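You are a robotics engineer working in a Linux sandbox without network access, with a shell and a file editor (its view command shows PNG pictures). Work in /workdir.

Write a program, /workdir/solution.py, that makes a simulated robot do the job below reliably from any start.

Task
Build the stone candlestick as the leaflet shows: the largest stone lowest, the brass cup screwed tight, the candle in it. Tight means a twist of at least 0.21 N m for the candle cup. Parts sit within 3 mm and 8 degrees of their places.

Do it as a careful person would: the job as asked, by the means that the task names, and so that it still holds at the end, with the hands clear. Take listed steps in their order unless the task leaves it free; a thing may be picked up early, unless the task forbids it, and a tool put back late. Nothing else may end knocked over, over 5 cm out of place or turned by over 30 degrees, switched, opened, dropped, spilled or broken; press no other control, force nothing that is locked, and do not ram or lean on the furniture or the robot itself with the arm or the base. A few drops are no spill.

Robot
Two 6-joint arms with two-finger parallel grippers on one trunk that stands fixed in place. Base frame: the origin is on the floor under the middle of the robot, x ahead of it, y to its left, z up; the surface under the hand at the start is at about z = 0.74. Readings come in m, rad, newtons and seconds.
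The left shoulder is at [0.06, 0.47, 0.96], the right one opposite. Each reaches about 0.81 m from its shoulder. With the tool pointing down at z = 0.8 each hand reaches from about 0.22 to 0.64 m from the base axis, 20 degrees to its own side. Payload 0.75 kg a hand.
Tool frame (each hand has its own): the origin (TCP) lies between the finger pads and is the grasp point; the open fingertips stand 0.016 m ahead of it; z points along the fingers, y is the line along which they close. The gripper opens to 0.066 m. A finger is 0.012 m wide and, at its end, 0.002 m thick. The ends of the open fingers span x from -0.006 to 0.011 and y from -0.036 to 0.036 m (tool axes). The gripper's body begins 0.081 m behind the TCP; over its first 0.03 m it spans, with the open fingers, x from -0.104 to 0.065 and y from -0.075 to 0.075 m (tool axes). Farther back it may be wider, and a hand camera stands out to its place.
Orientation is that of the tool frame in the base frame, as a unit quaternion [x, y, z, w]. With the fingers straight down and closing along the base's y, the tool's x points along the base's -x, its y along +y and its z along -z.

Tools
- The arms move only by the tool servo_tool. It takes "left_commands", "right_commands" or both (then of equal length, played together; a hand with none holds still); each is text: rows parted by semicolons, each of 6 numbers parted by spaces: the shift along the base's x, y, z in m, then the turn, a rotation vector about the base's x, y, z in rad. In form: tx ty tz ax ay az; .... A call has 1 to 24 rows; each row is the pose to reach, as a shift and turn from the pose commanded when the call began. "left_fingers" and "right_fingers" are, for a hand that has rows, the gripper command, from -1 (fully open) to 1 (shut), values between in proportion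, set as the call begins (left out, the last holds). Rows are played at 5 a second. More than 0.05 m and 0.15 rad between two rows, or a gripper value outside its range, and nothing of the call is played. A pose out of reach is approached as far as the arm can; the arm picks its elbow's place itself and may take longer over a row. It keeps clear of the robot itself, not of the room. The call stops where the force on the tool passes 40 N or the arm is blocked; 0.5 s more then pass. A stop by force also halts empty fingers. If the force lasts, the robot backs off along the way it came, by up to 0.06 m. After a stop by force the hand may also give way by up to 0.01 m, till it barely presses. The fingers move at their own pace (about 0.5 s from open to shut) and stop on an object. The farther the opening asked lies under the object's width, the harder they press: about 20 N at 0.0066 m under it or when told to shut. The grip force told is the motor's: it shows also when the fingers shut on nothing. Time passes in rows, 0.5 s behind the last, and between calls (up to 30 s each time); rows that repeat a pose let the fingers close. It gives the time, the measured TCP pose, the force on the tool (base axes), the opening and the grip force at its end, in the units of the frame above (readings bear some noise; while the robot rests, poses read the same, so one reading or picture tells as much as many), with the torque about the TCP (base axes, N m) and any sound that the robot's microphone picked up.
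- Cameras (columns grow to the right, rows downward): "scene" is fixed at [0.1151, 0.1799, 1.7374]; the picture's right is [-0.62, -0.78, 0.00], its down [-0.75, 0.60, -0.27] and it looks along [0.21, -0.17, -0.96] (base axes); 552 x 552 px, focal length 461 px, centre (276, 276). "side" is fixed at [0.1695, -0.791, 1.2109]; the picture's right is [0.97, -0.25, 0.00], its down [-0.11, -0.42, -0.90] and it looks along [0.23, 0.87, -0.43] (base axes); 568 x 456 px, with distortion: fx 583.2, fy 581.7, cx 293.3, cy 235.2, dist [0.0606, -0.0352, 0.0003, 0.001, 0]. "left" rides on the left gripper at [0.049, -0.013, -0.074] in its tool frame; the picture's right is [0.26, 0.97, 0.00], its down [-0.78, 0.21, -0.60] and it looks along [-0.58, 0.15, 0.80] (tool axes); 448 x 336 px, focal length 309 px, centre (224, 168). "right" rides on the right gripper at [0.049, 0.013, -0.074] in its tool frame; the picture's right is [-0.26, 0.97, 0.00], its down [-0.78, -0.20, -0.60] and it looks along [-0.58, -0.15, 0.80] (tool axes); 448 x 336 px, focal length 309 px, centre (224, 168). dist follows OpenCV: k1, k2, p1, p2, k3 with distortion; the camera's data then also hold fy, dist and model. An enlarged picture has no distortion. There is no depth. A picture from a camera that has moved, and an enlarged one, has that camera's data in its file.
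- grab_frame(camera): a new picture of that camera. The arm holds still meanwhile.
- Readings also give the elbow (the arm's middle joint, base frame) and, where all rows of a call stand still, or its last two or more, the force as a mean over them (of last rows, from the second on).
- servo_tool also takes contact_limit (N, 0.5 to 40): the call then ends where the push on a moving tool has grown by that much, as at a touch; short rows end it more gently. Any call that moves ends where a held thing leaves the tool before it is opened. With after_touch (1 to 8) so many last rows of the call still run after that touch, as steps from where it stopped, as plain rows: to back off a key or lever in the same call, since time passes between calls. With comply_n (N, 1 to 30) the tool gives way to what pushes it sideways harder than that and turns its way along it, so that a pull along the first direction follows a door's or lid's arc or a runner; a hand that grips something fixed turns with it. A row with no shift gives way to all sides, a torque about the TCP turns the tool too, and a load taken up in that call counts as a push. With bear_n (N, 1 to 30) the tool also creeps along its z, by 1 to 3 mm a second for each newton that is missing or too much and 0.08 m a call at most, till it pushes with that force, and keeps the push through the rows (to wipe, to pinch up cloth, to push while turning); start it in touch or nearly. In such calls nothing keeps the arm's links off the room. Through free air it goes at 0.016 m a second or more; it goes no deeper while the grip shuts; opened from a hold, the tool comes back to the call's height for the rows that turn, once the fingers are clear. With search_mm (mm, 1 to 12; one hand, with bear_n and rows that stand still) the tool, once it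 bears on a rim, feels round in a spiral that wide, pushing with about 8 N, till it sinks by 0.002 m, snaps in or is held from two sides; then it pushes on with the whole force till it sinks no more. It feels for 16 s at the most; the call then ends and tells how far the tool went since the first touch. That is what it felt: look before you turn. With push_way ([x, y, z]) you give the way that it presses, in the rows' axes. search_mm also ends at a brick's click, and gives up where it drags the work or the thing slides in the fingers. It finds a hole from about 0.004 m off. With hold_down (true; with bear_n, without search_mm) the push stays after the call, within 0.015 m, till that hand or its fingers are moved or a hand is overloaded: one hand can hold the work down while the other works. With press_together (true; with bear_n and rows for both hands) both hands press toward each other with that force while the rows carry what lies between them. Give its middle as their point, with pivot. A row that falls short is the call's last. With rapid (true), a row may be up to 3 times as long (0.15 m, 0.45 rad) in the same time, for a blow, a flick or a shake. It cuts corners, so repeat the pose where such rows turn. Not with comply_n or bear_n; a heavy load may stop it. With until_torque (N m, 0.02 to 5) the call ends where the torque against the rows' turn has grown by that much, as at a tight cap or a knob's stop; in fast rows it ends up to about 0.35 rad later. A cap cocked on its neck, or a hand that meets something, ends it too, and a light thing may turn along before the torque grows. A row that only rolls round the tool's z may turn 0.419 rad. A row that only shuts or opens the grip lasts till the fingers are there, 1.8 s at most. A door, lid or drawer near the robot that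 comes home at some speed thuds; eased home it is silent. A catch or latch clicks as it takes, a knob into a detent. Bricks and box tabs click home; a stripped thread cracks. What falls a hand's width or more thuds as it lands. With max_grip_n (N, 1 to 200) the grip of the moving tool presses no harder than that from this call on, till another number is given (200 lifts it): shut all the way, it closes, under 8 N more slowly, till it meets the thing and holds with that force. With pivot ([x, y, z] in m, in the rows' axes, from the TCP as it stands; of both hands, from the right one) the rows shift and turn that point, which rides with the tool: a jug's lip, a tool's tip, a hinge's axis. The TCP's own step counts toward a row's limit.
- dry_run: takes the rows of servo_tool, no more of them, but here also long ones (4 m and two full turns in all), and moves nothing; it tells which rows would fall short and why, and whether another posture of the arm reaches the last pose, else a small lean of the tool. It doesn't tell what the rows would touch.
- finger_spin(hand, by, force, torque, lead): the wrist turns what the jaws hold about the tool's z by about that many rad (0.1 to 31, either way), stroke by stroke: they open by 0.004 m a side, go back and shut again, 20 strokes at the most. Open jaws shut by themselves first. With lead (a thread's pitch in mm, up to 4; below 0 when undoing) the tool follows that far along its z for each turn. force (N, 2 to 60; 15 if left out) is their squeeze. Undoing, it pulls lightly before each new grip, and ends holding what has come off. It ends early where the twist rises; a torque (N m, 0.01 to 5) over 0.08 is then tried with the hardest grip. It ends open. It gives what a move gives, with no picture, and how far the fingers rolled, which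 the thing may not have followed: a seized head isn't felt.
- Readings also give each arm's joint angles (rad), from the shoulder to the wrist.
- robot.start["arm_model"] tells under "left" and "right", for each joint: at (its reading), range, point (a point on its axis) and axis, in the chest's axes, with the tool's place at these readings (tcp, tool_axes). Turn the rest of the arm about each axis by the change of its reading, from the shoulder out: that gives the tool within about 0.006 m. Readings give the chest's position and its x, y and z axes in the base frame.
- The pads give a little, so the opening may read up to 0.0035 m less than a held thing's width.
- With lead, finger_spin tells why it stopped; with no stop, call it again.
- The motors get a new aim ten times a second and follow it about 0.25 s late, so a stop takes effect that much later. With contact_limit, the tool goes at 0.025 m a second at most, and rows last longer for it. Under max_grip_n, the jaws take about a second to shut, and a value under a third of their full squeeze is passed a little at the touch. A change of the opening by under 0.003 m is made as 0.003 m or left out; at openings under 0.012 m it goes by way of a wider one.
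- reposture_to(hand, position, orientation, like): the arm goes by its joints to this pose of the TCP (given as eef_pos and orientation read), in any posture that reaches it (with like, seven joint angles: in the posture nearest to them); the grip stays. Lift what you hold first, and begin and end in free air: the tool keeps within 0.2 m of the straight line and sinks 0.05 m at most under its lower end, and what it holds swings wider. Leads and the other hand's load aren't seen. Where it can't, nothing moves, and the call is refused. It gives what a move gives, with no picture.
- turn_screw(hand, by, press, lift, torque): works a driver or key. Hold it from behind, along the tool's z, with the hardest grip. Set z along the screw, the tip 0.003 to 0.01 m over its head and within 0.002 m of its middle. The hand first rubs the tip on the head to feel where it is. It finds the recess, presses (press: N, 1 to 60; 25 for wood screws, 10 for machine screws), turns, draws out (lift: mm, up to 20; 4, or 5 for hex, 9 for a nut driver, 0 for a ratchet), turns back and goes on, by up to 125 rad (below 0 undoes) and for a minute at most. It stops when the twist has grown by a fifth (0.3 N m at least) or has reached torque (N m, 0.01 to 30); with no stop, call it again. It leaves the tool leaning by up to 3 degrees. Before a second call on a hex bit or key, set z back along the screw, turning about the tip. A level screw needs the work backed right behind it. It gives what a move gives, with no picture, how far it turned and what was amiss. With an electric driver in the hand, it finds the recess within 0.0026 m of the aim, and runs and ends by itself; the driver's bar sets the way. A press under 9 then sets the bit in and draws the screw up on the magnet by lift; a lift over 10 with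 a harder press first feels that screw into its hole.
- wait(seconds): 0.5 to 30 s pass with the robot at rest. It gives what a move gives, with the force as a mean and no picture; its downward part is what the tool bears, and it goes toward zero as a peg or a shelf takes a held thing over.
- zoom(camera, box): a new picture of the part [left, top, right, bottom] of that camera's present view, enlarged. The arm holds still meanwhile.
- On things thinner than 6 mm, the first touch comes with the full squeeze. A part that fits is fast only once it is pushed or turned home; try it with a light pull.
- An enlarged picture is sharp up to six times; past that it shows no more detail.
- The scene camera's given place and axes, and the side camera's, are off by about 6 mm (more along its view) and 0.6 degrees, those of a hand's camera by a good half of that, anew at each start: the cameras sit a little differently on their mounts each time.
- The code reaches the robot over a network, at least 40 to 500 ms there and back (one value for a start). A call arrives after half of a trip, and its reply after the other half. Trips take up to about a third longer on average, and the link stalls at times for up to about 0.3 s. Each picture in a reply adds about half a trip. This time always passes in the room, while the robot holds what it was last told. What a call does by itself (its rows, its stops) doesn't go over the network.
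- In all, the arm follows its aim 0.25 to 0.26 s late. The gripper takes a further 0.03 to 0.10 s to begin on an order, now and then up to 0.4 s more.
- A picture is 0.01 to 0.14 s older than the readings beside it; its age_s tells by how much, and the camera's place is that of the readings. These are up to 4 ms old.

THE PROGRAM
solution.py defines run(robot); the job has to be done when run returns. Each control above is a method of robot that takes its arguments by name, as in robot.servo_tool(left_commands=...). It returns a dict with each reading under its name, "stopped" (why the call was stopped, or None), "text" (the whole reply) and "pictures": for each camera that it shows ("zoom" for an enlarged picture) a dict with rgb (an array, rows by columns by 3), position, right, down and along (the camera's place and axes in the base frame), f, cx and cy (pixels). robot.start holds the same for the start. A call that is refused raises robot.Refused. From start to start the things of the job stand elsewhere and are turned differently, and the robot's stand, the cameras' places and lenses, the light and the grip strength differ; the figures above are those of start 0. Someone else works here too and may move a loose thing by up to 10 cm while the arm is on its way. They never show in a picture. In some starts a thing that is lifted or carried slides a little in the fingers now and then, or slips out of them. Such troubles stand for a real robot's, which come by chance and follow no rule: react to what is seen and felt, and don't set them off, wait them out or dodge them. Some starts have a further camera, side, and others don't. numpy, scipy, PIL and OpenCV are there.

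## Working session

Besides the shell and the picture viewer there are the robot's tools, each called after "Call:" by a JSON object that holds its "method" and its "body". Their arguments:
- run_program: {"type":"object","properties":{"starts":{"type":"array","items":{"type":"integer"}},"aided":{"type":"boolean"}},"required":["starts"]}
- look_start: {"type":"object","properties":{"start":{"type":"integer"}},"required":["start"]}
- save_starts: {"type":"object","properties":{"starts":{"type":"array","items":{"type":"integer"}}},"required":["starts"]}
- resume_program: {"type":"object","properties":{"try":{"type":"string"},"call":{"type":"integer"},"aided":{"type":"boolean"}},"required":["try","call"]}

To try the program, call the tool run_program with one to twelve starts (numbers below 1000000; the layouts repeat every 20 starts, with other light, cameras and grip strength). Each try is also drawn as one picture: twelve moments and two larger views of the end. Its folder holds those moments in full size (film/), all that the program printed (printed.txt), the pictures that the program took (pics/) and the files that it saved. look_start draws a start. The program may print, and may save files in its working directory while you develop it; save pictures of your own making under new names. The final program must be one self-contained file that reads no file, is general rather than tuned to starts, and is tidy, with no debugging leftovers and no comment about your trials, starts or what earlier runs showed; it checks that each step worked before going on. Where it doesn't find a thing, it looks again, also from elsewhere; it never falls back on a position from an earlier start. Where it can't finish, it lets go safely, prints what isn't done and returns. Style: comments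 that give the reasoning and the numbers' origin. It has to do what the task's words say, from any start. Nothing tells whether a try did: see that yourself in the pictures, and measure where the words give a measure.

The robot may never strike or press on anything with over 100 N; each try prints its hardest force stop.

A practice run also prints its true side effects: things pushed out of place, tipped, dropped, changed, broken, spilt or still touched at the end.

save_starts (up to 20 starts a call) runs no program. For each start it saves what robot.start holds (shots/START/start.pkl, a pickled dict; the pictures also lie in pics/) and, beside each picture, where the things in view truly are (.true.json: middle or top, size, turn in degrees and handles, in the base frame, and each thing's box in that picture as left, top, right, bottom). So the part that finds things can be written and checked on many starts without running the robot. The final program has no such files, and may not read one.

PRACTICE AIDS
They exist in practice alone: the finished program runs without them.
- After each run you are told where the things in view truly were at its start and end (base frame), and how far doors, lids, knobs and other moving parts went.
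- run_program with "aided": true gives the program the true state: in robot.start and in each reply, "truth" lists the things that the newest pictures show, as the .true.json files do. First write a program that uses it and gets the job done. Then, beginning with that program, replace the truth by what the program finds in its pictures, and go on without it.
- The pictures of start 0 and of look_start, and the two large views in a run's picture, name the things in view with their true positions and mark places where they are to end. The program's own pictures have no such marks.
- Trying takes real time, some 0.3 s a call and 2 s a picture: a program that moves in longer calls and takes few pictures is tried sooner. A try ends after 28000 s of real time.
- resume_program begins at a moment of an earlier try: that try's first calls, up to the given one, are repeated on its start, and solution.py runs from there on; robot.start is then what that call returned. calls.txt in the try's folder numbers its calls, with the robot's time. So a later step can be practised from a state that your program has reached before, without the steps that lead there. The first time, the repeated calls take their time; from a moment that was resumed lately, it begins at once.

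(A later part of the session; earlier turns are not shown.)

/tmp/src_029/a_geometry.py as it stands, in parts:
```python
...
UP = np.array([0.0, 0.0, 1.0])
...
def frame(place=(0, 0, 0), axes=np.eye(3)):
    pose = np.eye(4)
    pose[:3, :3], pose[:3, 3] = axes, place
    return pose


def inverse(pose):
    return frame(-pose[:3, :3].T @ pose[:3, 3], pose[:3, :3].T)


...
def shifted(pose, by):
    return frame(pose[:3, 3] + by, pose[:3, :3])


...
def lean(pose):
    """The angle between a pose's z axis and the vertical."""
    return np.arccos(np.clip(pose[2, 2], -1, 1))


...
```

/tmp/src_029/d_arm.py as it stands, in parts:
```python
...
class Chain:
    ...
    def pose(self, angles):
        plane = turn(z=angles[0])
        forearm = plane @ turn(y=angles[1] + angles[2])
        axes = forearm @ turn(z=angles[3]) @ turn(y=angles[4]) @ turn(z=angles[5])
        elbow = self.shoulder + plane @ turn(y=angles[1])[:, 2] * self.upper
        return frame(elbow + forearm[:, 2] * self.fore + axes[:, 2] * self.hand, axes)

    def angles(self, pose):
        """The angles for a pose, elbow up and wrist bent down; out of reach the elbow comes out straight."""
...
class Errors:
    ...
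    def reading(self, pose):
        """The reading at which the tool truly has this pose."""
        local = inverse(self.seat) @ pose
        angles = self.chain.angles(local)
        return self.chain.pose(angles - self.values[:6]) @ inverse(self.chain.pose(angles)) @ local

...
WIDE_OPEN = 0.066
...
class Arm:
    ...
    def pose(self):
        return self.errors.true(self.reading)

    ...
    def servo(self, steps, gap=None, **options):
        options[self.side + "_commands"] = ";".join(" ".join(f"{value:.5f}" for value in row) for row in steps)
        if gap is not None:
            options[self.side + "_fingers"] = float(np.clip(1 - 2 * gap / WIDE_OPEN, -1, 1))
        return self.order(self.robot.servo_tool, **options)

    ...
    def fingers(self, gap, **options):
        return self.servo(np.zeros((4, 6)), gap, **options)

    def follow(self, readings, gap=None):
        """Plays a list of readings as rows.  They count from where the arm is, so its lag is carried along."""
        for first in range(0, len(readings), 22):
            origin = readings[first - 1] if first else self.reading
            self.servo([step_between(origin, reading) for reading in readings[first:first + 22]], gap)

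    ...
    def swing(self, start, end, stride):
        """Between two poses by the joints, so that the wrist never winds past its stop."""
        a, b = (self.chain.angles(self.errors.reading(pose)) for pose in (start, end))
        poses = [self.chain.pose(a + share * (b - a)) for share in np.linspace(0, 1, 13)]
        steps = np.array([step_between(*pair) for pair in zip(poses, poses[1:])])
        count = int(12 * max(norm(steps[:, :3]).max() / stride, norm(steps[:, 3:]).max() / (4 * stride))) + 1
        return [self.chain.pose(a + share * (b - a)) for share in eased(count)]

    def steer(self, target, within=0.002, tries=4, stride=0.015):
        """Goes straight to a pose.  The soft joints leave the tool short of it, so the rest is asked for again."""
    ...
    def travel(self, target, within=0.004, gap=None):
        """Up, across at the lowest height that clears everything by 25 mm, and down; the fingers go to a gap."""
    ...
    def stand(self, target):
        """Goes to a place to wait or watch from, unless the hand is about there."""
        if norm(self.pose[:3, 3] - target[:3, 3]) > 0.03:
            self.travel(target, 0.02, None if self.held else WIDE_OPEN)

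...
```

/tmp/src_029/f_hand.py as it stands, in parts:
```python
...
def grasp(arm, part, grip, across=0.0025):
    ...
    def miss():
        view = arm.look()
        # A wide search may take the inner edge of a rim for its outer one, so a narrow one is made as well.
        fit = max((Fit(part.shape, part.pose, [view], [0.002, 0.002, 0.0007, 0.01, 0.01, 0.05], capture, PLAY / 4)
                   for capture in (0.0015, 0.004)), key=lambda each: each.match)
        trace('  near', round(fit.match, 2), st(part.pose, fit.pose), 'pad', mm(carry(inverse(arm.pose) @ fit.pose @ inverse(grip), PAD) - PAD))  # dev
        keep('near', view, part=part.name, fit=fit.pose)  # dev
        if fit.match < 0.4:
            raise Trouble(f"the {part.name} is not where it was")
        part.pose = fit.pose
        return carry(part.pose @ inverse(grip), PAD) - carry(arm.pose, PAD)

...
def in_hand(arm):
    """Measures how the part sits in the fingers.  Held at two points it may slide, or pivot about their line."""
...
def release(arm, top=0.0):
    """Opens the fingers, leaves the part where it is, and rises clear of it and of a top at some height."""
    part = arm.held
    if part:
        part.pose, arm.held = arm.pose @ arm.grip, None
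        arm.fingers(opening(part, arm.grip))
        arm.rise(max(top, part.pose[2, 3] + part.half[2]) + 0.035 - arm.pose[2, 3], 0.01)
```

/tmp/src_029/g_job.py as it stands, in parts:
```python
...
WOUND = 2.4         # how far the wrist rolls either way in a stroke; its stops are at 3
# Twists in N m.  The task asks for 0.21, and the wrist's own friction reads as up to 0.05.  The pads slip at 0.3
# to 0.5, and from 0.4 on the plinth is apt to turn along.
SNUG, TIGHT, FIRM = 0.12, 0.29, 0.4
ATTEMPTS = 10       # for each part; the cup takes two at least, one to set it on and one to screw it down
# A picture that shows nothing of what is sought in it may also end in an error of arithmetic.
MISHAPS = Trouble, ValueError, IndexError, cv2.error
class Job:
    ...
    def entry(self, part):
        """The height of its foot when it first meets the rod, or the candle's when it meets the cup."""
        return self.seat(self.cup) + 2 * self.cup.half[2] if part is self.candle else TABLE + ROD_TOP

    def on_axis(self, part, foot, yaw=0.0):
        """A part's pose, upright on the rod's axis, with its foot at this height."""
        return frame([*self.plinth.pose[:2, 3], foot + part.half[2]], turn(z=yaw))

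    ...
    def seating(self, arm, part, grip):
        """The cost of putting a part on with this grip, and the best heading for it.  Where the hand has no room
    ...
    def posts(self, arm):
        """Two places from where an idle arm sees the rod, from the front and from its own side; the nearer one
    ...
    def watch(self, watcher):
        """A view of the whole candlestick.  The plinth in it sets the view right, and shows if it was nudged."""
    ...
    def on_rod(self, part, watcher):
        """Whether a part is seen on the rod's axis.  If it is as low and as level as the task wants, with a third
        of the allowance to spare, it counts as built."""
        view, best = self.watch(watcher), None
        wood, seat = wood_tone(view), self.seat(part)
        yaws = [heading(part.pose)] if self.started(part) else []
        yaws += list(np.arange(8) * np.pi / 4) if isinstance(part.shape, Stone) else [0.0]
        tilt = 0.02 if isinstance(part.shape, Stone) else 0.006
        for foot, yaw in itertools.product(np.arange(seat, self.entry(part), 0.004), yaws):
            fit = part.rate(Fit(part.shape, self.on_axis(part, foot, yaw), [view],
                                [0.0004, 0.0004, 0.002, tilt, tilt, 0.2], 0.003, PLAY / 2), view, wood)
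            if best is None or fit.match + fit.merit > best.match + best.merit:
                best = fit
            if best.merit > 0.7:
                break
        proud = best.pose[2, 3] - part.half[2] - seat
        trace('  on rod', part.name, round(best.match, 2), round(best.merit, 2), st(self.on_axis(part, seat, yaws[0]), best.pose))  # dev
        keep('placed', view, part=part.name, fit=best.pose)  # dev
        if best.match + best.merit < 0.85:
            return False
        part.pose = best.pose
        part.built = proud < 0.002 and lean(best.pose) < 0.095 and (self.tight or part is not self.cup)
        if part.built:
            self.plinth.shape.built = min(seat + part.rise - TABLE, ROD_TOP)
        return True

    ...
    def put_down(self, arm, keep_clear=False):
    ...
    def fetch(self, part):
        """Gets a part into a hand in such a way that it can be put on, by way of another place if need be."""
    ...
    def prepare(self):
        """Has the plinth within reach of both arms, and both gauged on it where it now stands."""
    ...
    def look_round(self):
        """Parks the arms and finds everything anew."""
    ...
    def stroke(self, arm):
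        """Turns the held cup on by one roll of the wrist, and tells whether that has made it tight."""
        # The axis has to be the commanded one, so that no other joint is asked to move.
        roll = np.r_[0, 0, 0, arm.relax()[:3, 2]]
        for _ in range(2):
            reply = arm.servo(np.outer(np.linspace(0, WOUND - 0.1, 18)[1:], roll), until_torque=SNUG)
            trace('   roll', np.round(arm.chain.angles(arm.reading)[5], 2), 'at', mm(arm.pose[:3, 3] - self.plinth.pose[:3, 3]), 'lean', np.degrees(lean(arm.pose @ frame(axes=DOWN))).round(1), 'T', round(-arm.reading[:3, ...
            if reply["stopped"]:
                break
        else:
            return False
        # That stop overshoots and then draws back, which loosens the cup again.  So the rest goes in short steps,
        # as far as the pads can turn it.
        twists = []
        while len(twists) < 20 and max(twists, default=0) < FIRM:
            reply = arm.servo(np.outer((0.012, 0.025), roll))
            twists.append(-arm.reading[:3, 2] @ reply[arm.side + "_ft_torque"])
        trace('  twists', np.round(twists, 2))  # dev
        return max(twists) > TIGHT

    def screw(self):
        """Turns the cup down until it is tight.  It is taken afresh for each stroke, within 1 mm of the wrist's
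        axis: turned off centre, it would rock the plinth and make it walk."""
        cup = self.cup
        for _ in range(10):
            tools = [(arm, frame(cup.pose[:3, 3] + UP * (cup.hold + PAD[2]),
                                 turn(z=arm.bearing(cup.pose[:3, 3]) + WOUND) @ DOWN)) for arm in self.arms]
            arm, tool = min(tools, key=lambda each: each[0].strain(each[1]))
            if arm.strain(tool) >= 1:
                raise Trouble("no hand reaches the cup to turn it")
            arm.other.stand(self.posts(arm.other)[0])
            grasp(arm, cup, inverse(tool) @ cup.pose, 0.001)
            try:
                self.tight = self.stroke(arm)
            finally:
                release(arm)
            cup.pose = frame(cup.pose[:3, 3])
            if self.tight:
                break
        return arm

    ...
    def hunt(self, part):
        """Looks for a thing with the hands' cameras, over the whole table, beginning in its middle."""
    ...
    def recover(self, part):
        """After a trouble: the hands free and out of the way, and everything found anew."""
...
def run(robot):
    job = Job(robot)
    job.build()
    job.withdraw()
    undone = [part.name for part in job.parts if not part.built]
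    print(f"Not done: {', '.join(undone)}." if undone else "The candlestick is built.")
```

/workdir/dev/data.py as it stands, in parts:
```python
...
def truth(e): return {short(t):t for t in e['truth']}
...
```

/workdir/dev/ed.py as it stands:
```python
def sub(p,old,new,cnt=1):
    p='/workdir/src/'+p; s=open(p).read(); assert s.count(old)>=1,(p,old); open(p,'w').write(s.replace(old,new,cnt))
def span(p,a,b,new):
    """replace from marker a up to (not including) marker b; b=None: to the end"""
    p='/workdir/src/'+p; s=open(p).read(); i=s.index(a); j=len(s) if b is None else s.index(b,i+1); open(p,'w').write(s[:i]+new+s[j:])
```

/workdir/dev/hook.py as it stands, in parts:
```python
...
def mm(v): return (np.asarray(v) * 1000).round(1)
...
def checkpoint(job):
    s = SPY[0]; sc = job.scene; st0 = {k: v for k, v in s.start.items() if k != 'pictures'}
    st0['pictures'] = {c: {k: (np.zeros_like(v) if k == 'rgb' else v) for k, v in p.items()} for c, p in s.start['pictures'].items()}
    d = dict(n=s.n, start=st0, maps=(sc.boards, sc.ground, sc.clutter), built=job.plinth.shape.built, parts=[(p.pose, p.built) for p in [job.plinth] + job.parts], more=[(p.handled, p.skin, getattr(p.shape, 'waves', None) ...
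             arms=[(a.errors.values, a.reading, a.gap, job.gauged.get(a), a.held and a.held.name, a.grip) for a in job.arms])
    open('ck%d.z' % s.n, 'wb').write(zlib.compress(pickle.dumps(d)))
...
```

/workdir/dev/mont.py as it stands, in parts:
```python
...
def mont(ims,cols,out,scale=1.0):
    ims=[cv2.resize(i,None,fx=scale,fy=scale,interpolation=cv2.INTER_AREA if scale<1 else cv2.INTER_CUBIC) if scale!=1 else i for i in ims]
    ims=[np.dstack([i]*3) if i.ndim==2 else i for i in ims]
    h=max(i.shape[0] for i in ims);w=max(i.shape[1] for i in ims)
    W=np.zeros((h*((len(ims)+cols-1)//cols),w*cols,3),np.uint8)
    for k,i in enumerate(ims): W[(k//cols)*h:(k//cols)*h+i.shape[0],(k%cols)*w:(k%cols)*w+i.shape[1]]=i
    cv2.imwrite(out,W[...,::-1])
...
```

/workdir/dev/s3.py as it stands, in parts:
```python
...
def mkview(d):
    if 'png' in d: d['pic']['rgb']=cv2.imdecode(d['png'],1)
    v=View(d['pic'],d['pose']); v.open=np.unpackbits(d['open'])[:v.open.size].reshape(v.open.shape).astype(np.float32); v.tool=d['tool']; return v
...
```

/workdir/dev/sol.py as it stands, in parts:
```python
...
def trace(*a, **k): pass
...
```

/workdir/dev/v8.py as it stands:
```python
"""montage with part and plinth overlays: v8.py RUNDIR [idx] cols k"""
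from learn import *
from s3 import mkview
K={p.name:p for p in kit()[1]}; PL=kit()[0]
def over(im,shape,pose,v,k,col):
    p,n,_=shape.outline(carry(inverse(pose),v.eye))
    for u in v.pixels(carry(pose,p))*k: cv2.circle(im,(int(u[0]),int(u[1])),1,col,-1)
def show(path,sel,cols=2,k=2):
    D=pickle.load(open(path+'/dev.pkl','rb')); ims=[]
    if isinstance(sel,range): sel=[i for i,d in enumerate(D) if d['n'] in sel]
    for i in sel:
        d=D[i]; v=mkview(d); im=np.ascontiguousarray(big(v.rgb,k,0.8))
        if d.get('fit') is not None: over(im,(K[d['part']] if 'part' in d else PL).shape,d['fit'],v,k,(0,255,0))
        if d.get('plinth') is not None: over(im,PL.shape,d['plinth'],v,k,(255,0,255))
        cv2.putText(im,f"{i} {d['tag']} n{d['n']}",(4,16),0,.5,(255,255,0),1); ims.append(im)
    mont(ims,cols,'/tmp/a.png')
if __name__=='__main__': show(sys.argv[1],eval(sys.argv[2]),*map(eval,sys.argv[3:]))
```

```bash
cd /workdir; grep -H "sight \[0.[0-7]" runs/029_*/trace.txt | awk -F: '{print}' | while read l; do echo "$l"; done | grep -E ":[12][0-9][0-9] " | cut -c1-200; grep -H "on rod collar" runs/029_*/trace.txt runs/026_*/trace.txt| cut -c6-16,28-70 | paste - - ; cat > dev/k10.py <<'E'
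from v8 import *
ims=[]
def add(run,pred,k=1.3):
    for d in pickle.load(open(run+'/dev.pkl','rb')):
        if pred(d):
            v=mkview(d); im=np.ascontiguousarray(big(v.rgb,k,0.8))
            if d.get('fit') is not None: over(im,(K[d['part']] if 'part' in d else PL).shape,d['fit'],v,k,(0,255,0))
            cv2.putText(im,f"{run[-7:]} {d['tag']} n{d['n']}",(4,16),0,.5,(255,255,0),1); ims.append(im)
if __name__=='__main__':
    for s in (51,50,41): add('runs/029_start%d'%s,lambda d:d['tag']=='placed' and d['part']=='collar')
    mont(ims,3,'/tmp/a.png')
E
python3 dev/k10.py
```

```text
029_start41436   on rod collar 0.83 0.47 [0.2 0.4 0.3]	029_start42495   on rod collar 0.82 0.66 [0. 0.3 0.3] 
029_start44430   on rod collar 0.84 0.26 [0.2 -0. -0.3	029_start45423   on rod collar 0.84 0.58 [0. -0. -0.] 
029_start50465   on rod collar 0.83 0.21 [-0.1 0.1 -0.	029_start51421   on rod collar 0.86 0.15 [0.6 -0.1 -0.
029_start54380   on rod collar 0.88 0.22 [0.1 0. -0.1]	029_start57407   on rod collar 0.82 0.65 [0.1 0.2 -0.3
029_start58427   on rod collar 0.76 0.43 [0.3 0.5 0.6]	029_start63395   on rod collar 0.81 0.23 [-0.3 0.1 0.2
029_start76401   on rod collar 0.82 0.26 [-0.8 0. -0. 	029_start79459   on rod collar 0.88 0.22 [0.3 0. -0.2]
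026_start20510   on rod collar 0.83 0.19 [-0.8 0.1 -0.	026_start23439   on rod collar 0.84 0.27 [-0.1 -0.1 -0
026_start26457   on rod collar 0.78 0.26 [0. 0.1 -0.2]	026_start27414   on rod collar 0.84 0.32 [0.3 -0. -0.2
026_start28430   on rod collar 0.83 0.2 [0. -0. 0.2] m	026_start29483   on rod collar 0.82 0.51 [-0.3 -0.7 -0
026_start32411   on rod collar 0.85 0.22 [0.3 0. 0.1] 	026_start33447   on rod collar 0.79 0.2 [-0.6 0.1 0.1]
026_start35513   on rod collar 0.8 0.47 [0. 0. -0.] mm	026_start36435   on rod collar 0.85 0.29 [0. 0.1 0. ] 
026_start39712   on rod collar 0.78 0.24 [0.2 0. 0.2] 	
```

View /tmp/a.png

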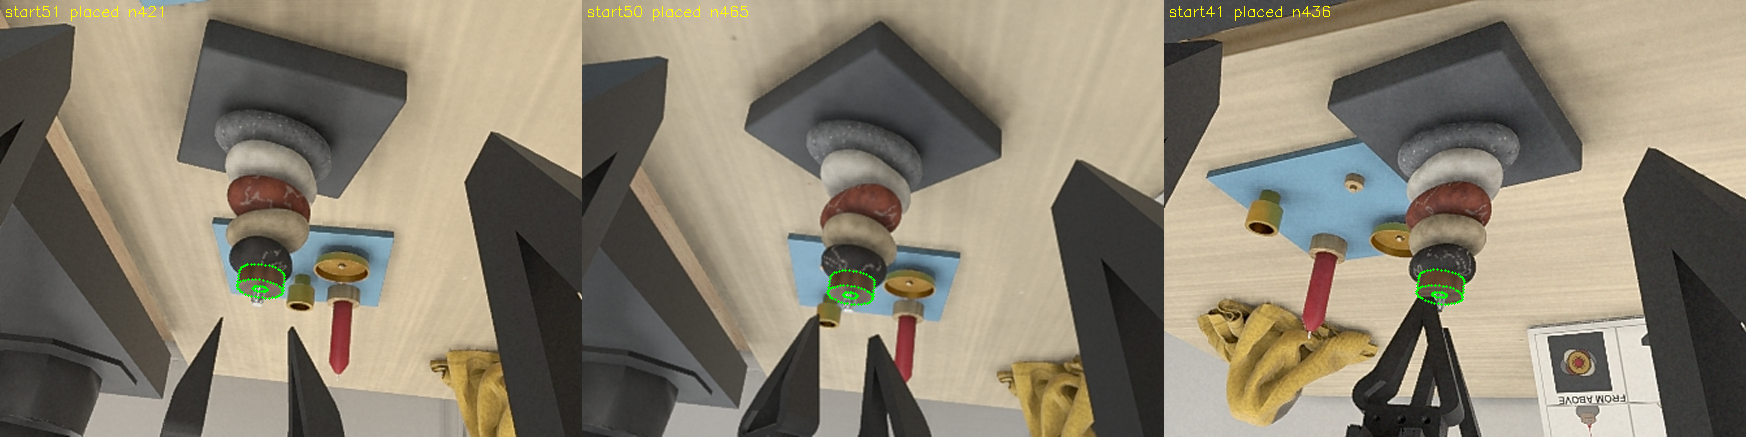

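```bash
cd /workdir; for f in runs/029_*/trace.txt; do awk '/== grey/,/== white/' $f | grep sight | sed "s|^|${f:9:7} |" | cut -c1-150; done | sort -k4 | head -3
```

```text
start58 145   sight [0.92 0.96] error [-0.7 -0.9 0.3] [-0.1 -1.2 -0.3] mm [-0.1 -0.1 0.2] deg foot [-1.5 0.8 12.5] lean 0.5
start50 230   sight [0.94 0.97] error [-0.1 -0. 0.9] [-0.5 -0.1 -0.7] mm [0. 0.3 0. ] deg foot [1.4 1.3 13.8] lean 0.6
start79 205   sight [0.96 0.35] error [-0.1 -1.8 -0.4] [0.4 -1.9 0.2] mm [-0.9 -0.3 -0.5] deg foot [-1. -3.6 11.6] lean 0.4
```

```bash
cd /workdir; awk '$1>=195 && $1<=220' runs/029_start79/trace.txt | cut -c1-150; python3 dev/v8.py runs/029_start79 "range(198,206)" 3 1.3
```

```text
196   in hand 0.91 [-0.2 0. 0.5] mm [-0.2 -0.3 -0.4] deg gap 54.4
198    land [-2.6 2. 18.8] [-1. -1.2 -1.8]
199   watch 0.93 [-0.4 -1.8 0.2] mm [-0.3 0. 0.1] deg
200   tip 0.91 -0.1
200       truth [-2. -1. 918.] tilt 0
203   watch 0.93 [1.5 0.9 0.4] mm [0.1 -0.3 0. ] deg
204   tip 0.84 -0.2
204       truth [-2. -1. 916.] tilt 0
205   in hand 0.92 [0. 0. -0.1] mm [-0.1 0.1 0.1] deg gap 54.4
205   sight [0.96 0.35] error [-0.1 -1.8 -0.4] [0.4 -1.9 0.2] mm [-0.9 -0.3 -0.5] deg foot [-1. -3.6 11.6] lean 0.4
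210    land [0.3 0.7 3.5] [0.1 1. -0.8] [-0.6 -0.2 -0.4] [0.1 1. 0.1] [-0.1 -0.3 -0.3]
211   in hand 0.93 [-0. 0. 0.1] mm [0.2 -0.1 -0.2] deg gap 54.4
211   over [0. -0.3 4.6]
213   in hand 0.91 [0. -0. -0.1] mm [-0. 0. 0.2] deg gap 54.4
213   started [0.3 -0.9 -2.6] hand 909.9
216   in hand 0.79 [0.1 0.1 -0.2] mm [0. 0.3 -0.5] deg gap 54.4
216   lower 0.0 of -0.6
220   watch 0.95 [0.8 0.1 0.1] mm [-0. -0.2 -0. ] deg
220   on rod grey stone 0.8 0.79 [0.3 0.3 0.7] mm [-0.9 0.4 -0.2] deg
220       truth [0. 1. 780.] tilt 0
220 == white stone
```

View /tmp/a.png

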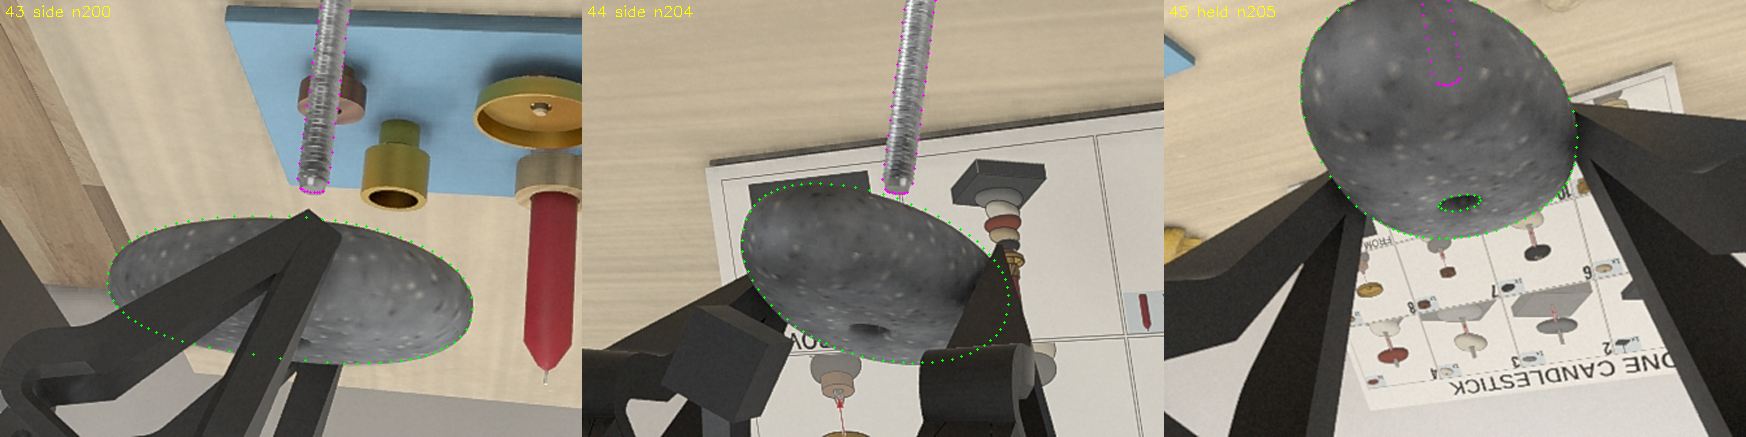

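```bash
cd /workdir; python3 - <<'E'
import sys; sys.path.insert(0,'dev')
from ed import *
span('g_job.py','# Twists in N m.','ATTEMPTS =','''# Twists in N m.  The task asks for 0.21, and the wrist's own friction reads as up to 0.05 more.  The pads slip at
# 0.3 to 0.5, and from 0.4 on the plinth is apt to turn along.
SNUG, ENOUGH, TIGHT, FIRM = 0.12, 0.26, 0.31, 0.4
''')
sub('g_job.py','''        """Turns the held cup on by one roll of the wrist, and tells whether that has made it tight."""''','''        """Turns the held cup on by one roll of the wrist, and tells what twist that has reached."""''')
span('g_job.py','''        else:
            return False
        # That stop''','    def screw(','''        else:
            return 0.0
        # That stop overshoots and then draws back, which loosens the cup again.  So the rest goes in short steps,
        # for as long as the twist rises.  A reading is unsure by 0.03, so the two highest are averaged.
        twists = [0.0]
        while max(twists) < FIRM and len(twists) - np.argmax(twists) < 12 and arm.chain.angles(arm.reading)[5] < 2.9:
            reply = arm.servo(np.outer((0.012, 0.025), roll))
            twists.append(-arm.reading[:3, 2] @ reply[arm.side + "_ft_torque"])
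        trace('  twists', np.round(twists, 2))  # dev
        return np.mean(sorted(twists)[-2:])

''')
sub('g_job.py','''        cup = self.cup
        for _ in range(10):''','''        cup, twists = self.cup, []
        for _ in range(12):''')
sub('g_job.py','''                self.tight = self.stroke(arm)
            finally:
                release(arm)
            cup.pose = frame(cup.pose[:3, 3])
''','''                twists.append(self.stroke(arm))
            finally:
                release(arm)
            cup.pose = frame(cup.pose[:3, 3])
            # A weak grip slips early; then a twist with less to spare will do if it is met three times.
            self.tight = max(twists) > TIGHT or sum(twist > ENOUGH for twist in twists) >= 3
''')
sub('g_job.py','best.match + best.merit < 0.85','best.match + best.merit < 0.82')
sub('f_hand.py','''        # A wide search may take the inner edge of a rim for its outer one, so a narrow one is made as well.''','''        # A wide search may take the inner edge of a rim for its outer one, so narrower ones are made as well.''')
sub('f_hand.py','for capture in (0.0015, 0.004))','for capture in (0.0015, 0.004, 0.008))')
E
cat > dev/x12.py <<'E'
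def main(job):
    """drop each fitting on purpose and see whether it is got into a hand fit for putting on again"""
    import os
    rng = np.random.default_rng(int(os.getcwd().split('start')[-1]) if 'start' in os.getcwd() and os.getcwd().split('start')[-1].isdigit() else int(time.time()))
    job.look_round()
    for _ in range(3):
        try: job.prepare(); break
        except Trouble as e: trace('TROUBLE', e); job.look_round()
    for part in job.parts[5:][::-1]:
        trace('==', part.name); dropped = False; unsure = False; ok = False
        for attempt in range(5):
            try:
                if unsure: job.recover(part)
                unsure = False; checkpoint(job)
                if part.pose is None: job.hunt(part)
                if not dropped:
                    arm = job.fetch(part); dropped = True
                    cost, yaw = job.seating(arm, part, arm.grip)
                    end = job.on_axis(part, job.entry(part) + .035, yaw) @ inverse(arm.grip)
                    way = arm.swing(arm.pose, end, .02); k = int(len(way) * rng.uniform(.15, .75)) + 1
                    arm.steer(shifted(arm.pose, UP * .04), .01)
                    way = arm.swing(arm.pose, end, .02)
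                    arm.follow(way[:k]); trace('DROP from', mm((arm.pose @ arm.grip)[:3, 3])); arm.held = None
                    arm.follow(way[k:k + 3] or way[-1:], WIDE_OPEN); arm.fingers(WIDE_OPEN)
                    job.look_round(); t = SPY[0].truth.get(part.name); trace('LANDED', t and (t['centre'], t['tilt']), 'seen', None if part.pose is None else (mm(part.pose[:3, 3]), np.degrees(lean(part.pose)).round()))
                    checkpoint(job)
                    if part.pose is None: job.hunt(part)
                arm = job.fetch(part)
                cost, yaw = job.seating(arm, part, arm.grip)
                arm.other.stand(job.posts(arm.other)[0])
                arm.travel(job.on_axis(part, job.entry(part) + .035, yaw) @ inverse(arm.grip), .008); in_hand(arm); job.watch(arm.other)
                t = SPY[0].truth.get(part.name); trace('RECOVERED', part.name, 'truth tilt', t and t['tilt']); ok = True
                job.put_down(arm); break
            except MISHAPS as e:
                trace('TROUBLE', e, '' if isinstance(e, Trouble) else traceback.format_exc()); unsure = True
                if ok: break
        if not ok: trace('NOT RECOVERED', part.name)
        if unsure:
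            with contextlib.suppress(*MISHAPS): job.recover(part)
E
python3 dev/build.py hook x12
```

```text
1930 lines
```

Call:
{"method": "run_program", "body": {"starts": [20,21,22,23,24,25,26,27,28,29], "aided": true}}

```text
start 20: the program ran to its end; ended at 1133 s after 631 calls; force stops 0; side effects: none; picture: runs/030_start20/film.png
truly, at the start (base frame, m): slate plinth middle [0.498, -0.063, 0.816], turned -120.0 degrees; drilled stone middle [0.33, -0.087, 0.752], turned -84.0 degrees; drilled stone middle [0.464, 0.346, 0.759], turned -20.0 degrees; drilled stone middle [0.533, 0.114, 0.756], turned 60.0 degrees; drilled stone middle [0.334, 0.308, 0.757], turned 22.0 degrees; drilled stone middle [0.465, 0.223, 0.757], turned 12.0 degrees; wooden collar middle [0.352, -0.284, 0.761], turned 94.0 degrees; drip dish middle [0.437, -0.283, 0.76], turned 94.0 degrees; candle middle [0.447, -0.368, 0.798], turned 94.0 degrees; candle cup middle [0.374, -0.337, 0.765], turned 157.0 degrees; stone board middle [0.415, 0.226, 0.744], turned -92.0 degrees; fittings board middle [0.4, -0.326, 0.752], turned -86.0 degrees; leaflet middle [0.721, -0.006, 0.873], turned -86.0 degrees
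truly, at the end (base frame, m): slate plinth middle [0.368, -0.044, 0.816], turned -125.0 degrees; drilled stone middle [0.57, -0.397, 0.752], turned 103.0 degrees; drilled stone middle [0.464, 0.346, 0.759], turned -20.0 degrees; drilled stone middle [0.533, 0.114, 0.756], turned 60.0 degrees; drilled stone middle [0.334, 0.308, 0.757], turned 22.0 degrees; drilled stone middle [0.465, 0.223, 0.757], turned 12.0 degrees; wooden collar middle [0.398, -0.224, 0.745], turned 145.0 degrees; drip dish middle [0.444, -0.342, 0.752], turned 145.0 degrees; candle middle [0.483, -0.172, 0.79], turned 76.0 degrees; candle cup middle [0.546, -0.25, 0.757], turned 152.0 degrees; fittings board middle [0.384, -0.344, 0.752], turned -91.0 degrees; stone board middle [0.415, 0.226, 0.744], turned -92.0 degrees; leaflet middle [0.721, -0.006, 0.873], turned -86.0 degrees; towel middle [0.651, 0.491, 0.761], its own corners [[0.757, 0.515, 0.758], [0.757, 0.43, 0.749], [0.607, 0.519, 0.742], [0.56, 0.625, 0.743]], 26% lying open
done 631 1450

start 21: the program ran to its end; ended at 1494 s after 835 calls; force stops 3, the hardest at 40 N; side effects: none; picture: runs/030_start21/film.png
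truly, at the start (base frame, m): slate plinth middle [0.55, 0.09, 0.816], turned -79.0 degrees; drilled stone middle [0.39, -0.004, 0.752], turned 131.0 degrees; drilled stone middle [0.5, 0.432, 0.759], turned 2.0 degrees; drilled stone middle [0.354, 0.101, 0.75], turned -111.0 degrees; drilled stone middle [0.43, 0.525, 0.749], turned 2.0 degrees; drilled stone middle [0.487, 0.352, 0.757], turned -136.0 degrees; wooden collar middle [0.412, -0.144, 0.761], turned 95.0 degrees; drip dish middle [0.497, -0.141, 0.76], turned 95.0 degrees; candle middle [0.51, -0.226, 0.798], turned 95.0 degrees; candle cup middle [0.421, -0.234, 0.765], turned 95.0 degrees; stone board middle [0.463, 0.34, 0.744], turned -81.0 degrees; fittings board middle [0.461, -0.185, 0.752], turned -85.0 degrees
truly, at the end (base frame, m): slate plinth middle [0.364, -0.03, 0.816], turned -61.0 degrees; drilled stone middle [0.439, 0.24, 0.76], turned -165.0 degrees; drilled stone middle [0.5, 0.432, 0.759], turned 2.0 degrees; drilled stone middle [0.564, 0.274, 0.758], turned -21.0 degrees; drilled stone middle [0.43, 0.525, 0.749], turned 2.0 degrees; drilled stone middle [0.487, 0.351, 0.757], turned -136.0 degrees; wooden collar middle [0.478, -0.247, 0.753], turned 63.0 degrees; drip dish middle [0.419, -0.05, 0.772], turned 121.0 degrees; candle middle [0.469, -0.119, 0.758], turned -170.0 degrees; candle cup middle [0.357, -0.125, 0.757], turned 117.0 degrees; fittings board middle [0.475, -0.18, 0.752], turned -85.0 degrees; stone board middle [0.463, 0.339, 0.744], turned -81.0 degrees; yellow t-shirt middle [0.751, -0.434, 0.775], its own corners (two of the hem, then the upper outer ends) [[0.756, -0.354, 0.742], [0.775, -0.431, 0.742], [0.652, -0.451, 0.741], [0.823, -0.374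, 0.743]], the middle of its top edge [0.699, -0.527, 0.742], 18% lying open
done 835 1890

start 22: the program ran to its end; ended at 1047 s after 551 calls; force stops 0; side effects: none; picture: runs/030_start22/film.png
truly, at the start (base frame, m): slate plinth middle [0.497, 0.041, 0.816], turned -98.0 degrees; drilled stone middle [0.523, 0.215, 0.76], turned 178.0 degrees; drilled stone middle [0.416, 0.4, 0.759], turned 6.0 degrees; drilled stone middle [0.299, 0.01, 0.75], turned -170.0 degrees; drilled stone middle [0.286, 0.347, 0.757], turned -69.0 degrees; drilled stone middle [0.36, 0.27, 0.757], turned 143.0 degrees; wooden collar middle [0.374, -0.169, 0.761], turned 86.0 degrees; drip dish middle [0.458, -0.18, 0.76], turned 86.0 degrees; candle middle [0.457, -0.265, 0.798], turned 86.0 degrees; candle cup middle [0.368, -0.259, 0.765], turned 86.0 degrees; fittings board middle [0.416, -0.217, 0.752], turned -94.0 degrees; stone board middle [0.386, 0.305, 0.744], turned -77.0 degrees
truly, at the end (base frame, m): slate plinth middle [0.389, -0.046, 0.816], turned -90.0 degrees; drilled stone middle [0.523, 0.215, 0.76], turned 178.0 degrees; drilled stone middle [0.416, 0.4, 0.759], turned 6.0 degrees; drilled stone middle [0.528, -0.331, 0.75], turned -116.0 degrees; drilled stone middle [0.286, 0.347, 0.757], turned -69.0 degrees; drilled stone middle [0.36, 0.27, 0.757], turned 143.0 degrees; wooden collar middle [0.536, -0.147, 0.745], turned 106.0 degrees; drip dish middle [0.402, -0.278, 0.752], turned 168.0 degrees; candle middle [0.474, -0.216, 0.798], turned 139.0 degrees; candle cup middle [0.352, -0.214, 0.765], turned 159.0 degrees; fittings board middle [0.412, -0.22, 0.752], turned -95.0 degrees; stone board middle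 [0.386, 0.305, 0.744], turned -77.0 degrees; leaflet middle [0.799, 0.046, 0.873], turned -109.0 degrees; yellow t-shirt middle [0.701, -0.484, 0.775], its own corners (two of the hem, then the upper outer ends) [[0.706, -0.404, 0.742], [0.725, -0.481, 0.742], [0.602, -0.501, 0.741], [0.773, -0.424, 0.743]], the middle of its top edge [0.649, -0.577, 0.742], 18% lying open
done 551 1383

start 23: the program ran to its end; ended at 1494 s after 761 calls; force stops 5, the hardest at 53 N; side effects: none; picture: runs/030_start23/film.png
truly, at the start (base frame, m): slate plinth middle [0.476, -0.011, 0.816], turned 1.0 degrees; drilled stone middle [0.477, 0.128, 0.76], turned 108.0 degrees; drilled stone middle [0.363, 0.384, 0.757], turned 95.0 degrees; drilled stone middle [0.534, 0.228, 0.758], turned 14.0 degrees; drilled stone middle [0.333, 0.039, 0.749], turned 50.0 degrees; drilled stone middle [0.455, 0.259, 0.757], turned -16.0 degrees; wooden collar middle [0.38, -0.222, 0.761], turned 88.0 degrees; drip dish middle [0.465, -0.231, 0.76], turned 88.0 degrees; candle middle [0.466, -0.316, 0.798], turned 88.0 degrees; candle cup middle [0.37, -0.273, 0.765], turned -114.0 degrees; stone board middle [0.443, 0.249, 0.744], turned -88.0 degrees; fittings board middle [0.423, -0.269, 0.752], turned -92.0 degrees; leaflet middle [0.753, -0.07, 0.873], turned -92.0 degrees
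truly, at the end (base frame, m): slate plinth middle [0.375, -0.084, 0.816], turned -2.0 degrees; drilled stone middle [0.477, 0.128, 0.76], turned 108.0 degrees; drilled stone middle [0.363, 0.384, 0.757], turned 95.0 degrees; drilled stone middle [0.534, 0.228, 0.758], turned 14.0 degrees; drilled stone middle [0.333, 0.039, 0.749], turned 50.0 degrees; drilled stone middle [0.455, 0.259, 0.757], turned -16.0 degrees; wooden collar middle [0.388, -0.252, 0.753], turned -142.0 degrees; drip dish middle [0.505, -0.288, 0.747], turned 58.0 degrees; candle middle [0.516, -0.169, 0.75], turned 66.0 degrees; candle cup middle [0.397, -0.428, 0.755], turned 178.0 degrees; fittings board middle [0.394, -0.282, 0.752], turned -89.0 degrees; stone board middle [0.443, 0.249, 0.744], turned -88.0 degrees; leaflet middle [0.753, -0.07, 0.873], turned -92.0 degrees; yellow t-shirt middle [0.701, -0.534, 0.775], its own corners (two of the hem, then the upper outer ends) [[0.706, -0.454, 0.742], [0.724, -0.531, 0.742], [0.601, -0.552, 0.741], [0.773, -0.474, 0.743]], the middle of its top edge [0.648, -0.627, 0.742], 18% lying open
  return _methods._mean(a, axis=axis, dtype=dtype,
  ret = ret.dtype.type(ret / rcount)
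done 761 1820

start 24: the program ran to its end; ended at 1667 s after 913 calls; force stops 1, the hardest at 40 N; side effects: none; picture: runs/030_start24/film.png
truly, at the start (base frame, m): slate plinth middle [0.465, -0.063, 0.816], turned -89.0 degrees; drilled stone middle [0.455, 0.1, 0.76], turned 43.0 degrees; drilled stone middle [0.42, 0.309, 0.759], turned 12.0 degrees; drilled stone middle [0.339, -0.177, 0.75], turned 163.0 degrees; drilled stone middle [0.32, 0.122, 0.757], turned -95.0 degrees; drilled stone middle [0.394, 0.178, 0.757], turned -10.0 degrees; wooden collar middle [0.364, -0.278, 0.761], turned 94.0 degrees; drip dish middle [0.449, -0.278, 0.76], turned 94.0 degrees; candle middle [0.459, -0.362, 0.798], turned 94.0 degrees; candle cup middle [0.369, -0.368, 0.765], turned 94.0 degrees; stone board middle [0.399, 0.212, 0.744], turned -71.0 degrees; fittings board middle [0.411, -0.32, 0.752], turned -86.0 degrees; leaflet middle [0.742, -0.097, 0.873], turned -86.0 degrees
truly, at the end (base frame, m): slate plinth middle [0.423, -0.033, 0.821], turned -63.0 degrees; drilled stone middle [0.455, 0.1, 0.76], turned 43.0 degrees; drilled stone middle [0.42, 0.309, 0.759], turned 12.0 degrees; drilled stone middle [0.277, -0.139, 0.75], turned 164.0 degrees; drilled stone middle [0.32, 0.122, 0.757], turned -95.0 degrees; drilled stone middle [0.394, 0.178, 0.757], turned -10.0 degrees; wooden collar middle [0.441, -0.122, 0.745], turned 135.0 degrees; drip dish middle [0.4, -0.134, 0.745], turned -177.0 degrees; candle middle [0.448, -0.19, 0.79], turned -58.0 degrees; candle cup middle [0.41, -0.193, 0.757], turned 108.0 degrees; fittings board middle [0.411, -0.361, 0.752], turned -93.0 degrees; leaflet middle [0.742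, -0.097, 0.873], turned -86.0 degrees; yellow t-shirt middle [0.701, -0.584, 0.775], its own corners (two of the hem, then the upper outer ends) [[0.706, -0.504, 0.742], [0.724, -0.581, 0.742], [0.601, -0.602, 0.741], [0.773, -0.524, 0.743]], the middle of its top edge [0.648, -0.677, 0.742], 18% lying open
done 913 2006

start 25: the program ran to its end; ended at 1786 s after 1041 calls; force stops 4, the hardest at 44 N; side effects: cairn collar on the floor; picture: runs/030_start25/film.png
truly, at the start (base frame, m): slate plinth middle [0.456, -0.006, 0.816], turned -53.0 degrees; drilled stone middle [0.489, 0.214, 0.752], turned -103.0 degrees; drilled stone middle [0.317, 0.441, 0.759], turned 57.0 degrees; drilled stone middle [0.337, 0.22, 0.758], turned 161.0 degrees; drilled stone middle [0.284, 0.001, 0.749], turned 102.0 degrees; drilled stone middle [0.384, 0.289, 0.757], turned -121.0 degrees; wooden collar middle [0.323, -0.167, 0.761], turned 84.0 degrees; drip dish middle [0.407, -0.181, 0.76], turned 84.0 degrees; candle middle [0.404, -0.266, 0.798], turned 84.0 degrees; candle cup middle [0.36, -0.237, 0.765], turned -25.0 degrees; fittings board middle [0.363, -0.217, 0.752], turned -96.0 degrees; stone board middle [0.345, 0.325, 0.744], turned -99.0 degrees
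truly, at the end (base frame, m): slate plinth middle [0.354, -0.026, 0.816], turned -29.0 degrees; drilled stone middle [0.489, 0.214, 0.752], turned -103.0 degrees; drilled stone middle [0.317, 0.441, 0.759], turned 57.0 degrees; drilled stone middle [0.337, 0.22, 0.758], turned 161.0 degrees; drilled stone middle [0.532, 0.348, 0.749], turned 167.0 degrees; drilled stone middle [0.384, 0.289, 0.757], turned -121.0 degrees; wooden collar middle [0.308, -0.522, 0.005], turned 46.0 degrees; drip dish middle [0.424, -0.194, 0.755], turned 59.0 degrees; candle middle [0.563, -0.32, 0.75], turned -118.0 degrees; candle cup middle [0.488, -0.099, 0.757], turned -123.0 degrees; fittings board middle [0.344, -0.244, 0.752], turned -103.0 degrees; yellow t-shirt middle [0.651, -0.484, 0.775], its own corners (two of the hem, then the upper outer ends) [[0.656, -0.404, 0.742], [0.674, -0.481, 0.742], [0.551, -0.502, 0.741], [0.723, -0.424, 0.743]], the middle of its top edge [0.598, -0.577, 0.742], 18% lying open; stone board middle [0.345, 0.325, 0.744], turned -99.0 degrees; towel middle [0.602, 0.591, 0.761], its own corners [[0.707, 0.614, 0.758], [0.707, 0.53, 0.749], [0.558, 0.619, 0.742], [0.51, 0.724, 0.743]], 26% lying open
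done 1041 2274

start 26: the program ran to its end; ended at 797 s after 470 calls; force stops 0; side effects: none; picture: runs/030_start26/film.png
truly, at the start (base frame, m): slate plinth middle [0.526, -0.085, 0.816], turned -151.0 degrees; drilled stone middle [0.536, 0.078, 0.752], turned -144.0 degrees; drilled stone middle [0.424, 0.312, 0.759], turned -1.0 degrees; drilled stone middle [0.362, -0.07, 0.75], turned 42.0 degrees; drilled stone middle [0.278, 0.212, 0.757], turned 103.0 degrees; drilled stone middle [0.432, 0.226, 0.757], turned 20.0 degrees; wooden collar middle [0.374, -0.286, 0.761], turned 88.0 degrees; drip dish middle [0.459, -0.294, 0.76], turned 88.0 degrees; candle middle [0.461, -0.379, 0.798], turned 88.0 degrees; candle cup middle [0.359, -0.352, 0.765], turned -121.0 degrees; stone board middle [0.382, 0.221, 0.744], turned -84.0 degrees; fittings board middle [0.417, -0.332, 0.752], turned -92.0 degrees
truly, at the end (base frame, m): slate plinth middle [0.37, -0.046, 0.816], turned -168.0 degrees; drilled stone middle [0.536, 0.078, 0.752], turned -144.0 degrees; drilled stone middle [0.424, 0.312, 0.759], turned -1.0 degrees; drilled stone middle [0.569, -0.359, 0.75], turned -33.0 degrees; drilled stone middle [0.278, 0.212, 0.757], turned 103.0 degrees; drilled stone middle [0.432, 0.226, 0.757], turned 20.0 degrees; wooden collar middle [0.441, -0.317, 0.753], turned -156.0 degrees; drip dish middle [0.53, -0.238, 0.744], turned 33.0 degrees; candle middle [0.437, -0.195, 0.79], turned 110.0 degrees; candle cup middle [0.399, -0.206, 0.757], turned -90.0 degrees; fittings board middle [0.415, -0.333, 0.752], turned -93.0 degrees; stone board middle [0.382, 0.221, 0.744], turned -84.0 degrees; yellow t-shirt middle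 [0.701, -0.584, 0.775], its own corners (two of the hem, then the upper outer ends) [[0.706, -0.504, 0.742], [0.725, -0.581, 0.742], [0.602, -0.601, 0.741], [0.773, -0.524, 0.743]], the middle of its top edge [0.649, -0.677, 0.742], 18% lying open; leaflet middle [0.773, -0.051, 0.873], turned -83.0 degrees; towel middle [0.651, 0.491, 0.761], its own corners [[0.757, 0.515, 0.758], [0.757, 0.43, 0.749], [0.607, 0.519, 0.742], [0.56, 0.625, 0.743]], 26% lying open
done 470 1126

start 27: the program ran to its end; ended at 1140 s after 562 calls; force stops 0; side effects: none; picture: runs/030_start27/film.png
truly, at the start (base frame, m): slate plinth middle [0.571, 0.064, 0.816], turned -156.0 degrees; drilled stone middle [0.51, 0.229, 0.758], turned -179.0 degrees; drilled stone middle [0.493, 0.51, 0.755], turned -9.0 degrees; drilled stone middle [0.346, 0.117, 0.75], turned -127.0 degrees; drilled stone middle [0.397, 0.349, 0.757], turned 82.0 degrees; drilled stone middle [0.467, 0.393, 0.757], turned -5.0 degrees; wooden collar middle [0.411, -0.121, 0.761], turned 87.0 degrees; drip dish middle [0.496, -0.13, 0.76], turned 87.0 degrees; candle middle [0.497, -0.215, 0.798], turned 87.0 degrees; candle cup middle [0.435, -0.174, 0.765], turned -93.0 degrees; stone board middle [0.46, 0.365, 0.744], turned -90.0 degrees; fittings board middle [0.454, -0.168, 0.752], turned -93.0 degrees
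truly, at the end (base frame, m): slate plinth middle [0.375, 0.016, 0.816], turned -108.0 degrees; drilled stone middle [0.51, 0.229, 0.758], turned -179.0 degrees; drilled stone middle [0.493, 0.51, 0.755], turned -9.0 degrees; drilled stone middle [0.373, 0.203, 0.751], turned -87.0 degrees; drilled stone middle [0.397, 0.349, 0.757], turned 82.0 degrees; drilled stone middle [0.467, 0.393, 0.757], turned -5.0 degrees; wooden collar middle [0.514, -0.324, 0.745], turned 29.0 degrees; drip dish middle [0.461, -0.221, 0.762], turned 4.0 degrees; candle middle [0.498, -0.273, 0.79], turned 90.0 degrees; candle cup middle [0.381, -0.168, 0.765], turned 20.0 degrees; fittings board middle [0.452, -0.171, 0.752], turned -93.0 degrees; yellow t-shirt middle [0.751, -0.434, 0.775], its own corners (two of the hem, then the upper outer ends) [[0.756, -0.354, 0.742], [0.774, -0.431, 0.742], [0.651, -0.452, 0.741], [0.823, -0.374, 0.743]], the middle of its top edge [0.698, -0.527, 0.742], 18% lying open; stone board middle [0.46, 0.365, 0.744], turned -90.0 degrees
done 562 1423

start 28: the program ran to its end; ended at 943 s after 552 calls; force stops 0; side effects: none; picture: runs/030_start28/film.png
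truly, at the start (base frame, m): slate plinth middle [0.464, -0.079, 0.816], turned 35.0 degrees; drilled stone middle [0.316, 0.087, 0.758], turned -168.0 degrees; drilled stone middle [0.398, 0.351, 0.759], turned 179.0 degrees; drilled stone middle [0.509, 0.13, 0.758], turned 144.0 degrees; drilled stone middle [0.305, 0.353, 0.757], turned -78.0 degrees; drilled stone middle [0.407, 0.194, 0.757], turned 6.0 degrees; wooden collar middle [0.365, -0.277, 0.761], turned 91.0 degrees; drip dish middle [0.45, -0.281, 0.76], turned 91.0 degrees; candle middle [0.457, -0.366, 0.798], turned 91.0 degrees; candle cup middle [0.355, -0.355, 0.765], turned -131.0 degrees; stone board middle [0.392, 0.23, 0.744], turned -86.0 degrees; fittings board middle [0.411, -0.321, 0.752], turned -89.0 degrees
truly, at the end (base frame, m): slate plinth middle [0.387, -0.032, 0.816], turned 51.0 degrees; drilled stone middle [0.316, 0.087, 0.758], turned -168.0 degrees; drilled stone middle [0.398, 0.351, 0.759], turned 179.0 degrees; drilled stone middle [0.509, 0.13, 0.758], turned 144.0 degrees; drilled stone middle [0.305, 0.353, 0.757], turned -78.0 degrees; drilled stone middle [0.407, 0.194, 0.757], turned 6.0 degrees; wooden collar middle [0.535, -0.416, 0.745], turned -111.0 degrees; drip dish middle [0.442, -0.195, 0.744], turned 20.0 degrees; candle middle [0.541, -0.295, 0.75], turned 61.0 degrees; candle cup middle [0.489, -0.167, 0.757], turned -69.0 degrees; fittings board middle [0.407, -0.323, 0.752], turned -90.0 degrees; yellow t-shirt middle [0.701, -0.584, 0.775], its own corners (two of the hem, then the upper outer ends) [[0.706, -0.504, 0.742], [0.724, -0.581, 0.742], [0.601, -0.602, 0.741], [0.773, -0.524, 0.743]], the middle of its top edge [0.648, -0.677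, 0.742], 18% lying open; stone board middle [0.392, 0.23, 0.744], turned -86.0 degrees; towel middle [0.652, 0.491, 0.761], its own corners [[0.757, 0.514, 0.758], [0.757, 0.43, 0.749], [0.608, 0.519, 0.742], [0.56, 0.624, 0.743]], 26% lying open; leaflet middle [0.718, -0.043, 0.873], turned -90.0 degrees
done 552 1329

start 29: the program ran to its end; ended at 2008 s after 1037 calls; force stops 4, the hardest at 40 N; side effects: none; picture: runs/030_start29/film.png
truly, at the start (base frame, m): slate plinth middle [0.498, 0.006, 0.816], turned 33.0 degrees; drilled stone middle [0.321, 0.068, 0.752], turned 133.0 degrees; drilled stone middle [0.468, 0.409, 0.759], turned -16.0 degrees; drilled stone middle [0.297, -0.049, 0.75], turned -116.0 degrees; drilled stone middle [0.432, 0.176, 0.752], turned -70.0 degrees; drilled stone middle [0.419, 0.332, 0.757], turned -120.0 degrees; wooden collar middle [0.373, -0.165, 0.761], turned 92.0 degrees; drip dish middle [0.459, -0.167, 0.76], turned 92.0 degrees; candle middle [0.467, -0.251, 0.798], turned 92.0 degrees; candle cup middle [0.377, -0.255, 0.765], turned 92.0 degrees; fittings board middle [0.42, -0.208, 0.752], turned -88.0 degrees; stone board middle [0.404, 0.333, 0.744], turned -99.0 degrees
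truly, at the end (base frame, m): slate plinth middle [0.333, -0.028, 0.816], turned 67.0 degrees; drilled stone middle [0.547, 0.262, 0.752], turned -155.0 degrees; drilled stone middle [0.468, 0.409, 0.759], turned -16.0 degrees; drilled stone middle [0.56, -0.374, 0.75], turned -110.0 degrees; drilled stone middle [0.432, 0.176, 0.752], turned -70.0 degrees; drilled stone middle [0.419, 0.332, 0.757], turned -120.0 degrees; wooden collar middle [0.405, -0.349, 0.761], turned 10.0 degrees; drip dish middle [0.442, -0.337, 0.752], turned -13.0 degrees; candle middle [0.486, -0.463, 0.758], turned 3.0 degrees; candle cup middle [0.366, -0.363, 0.765], turned 43.0 degrees; fittings board middle [0.429, -0.396, 0.752], turned -115.0 degrees; stone board middle [0.404, 0.333, 0.744], turned -99.0 degrees
done 1037 2355
```

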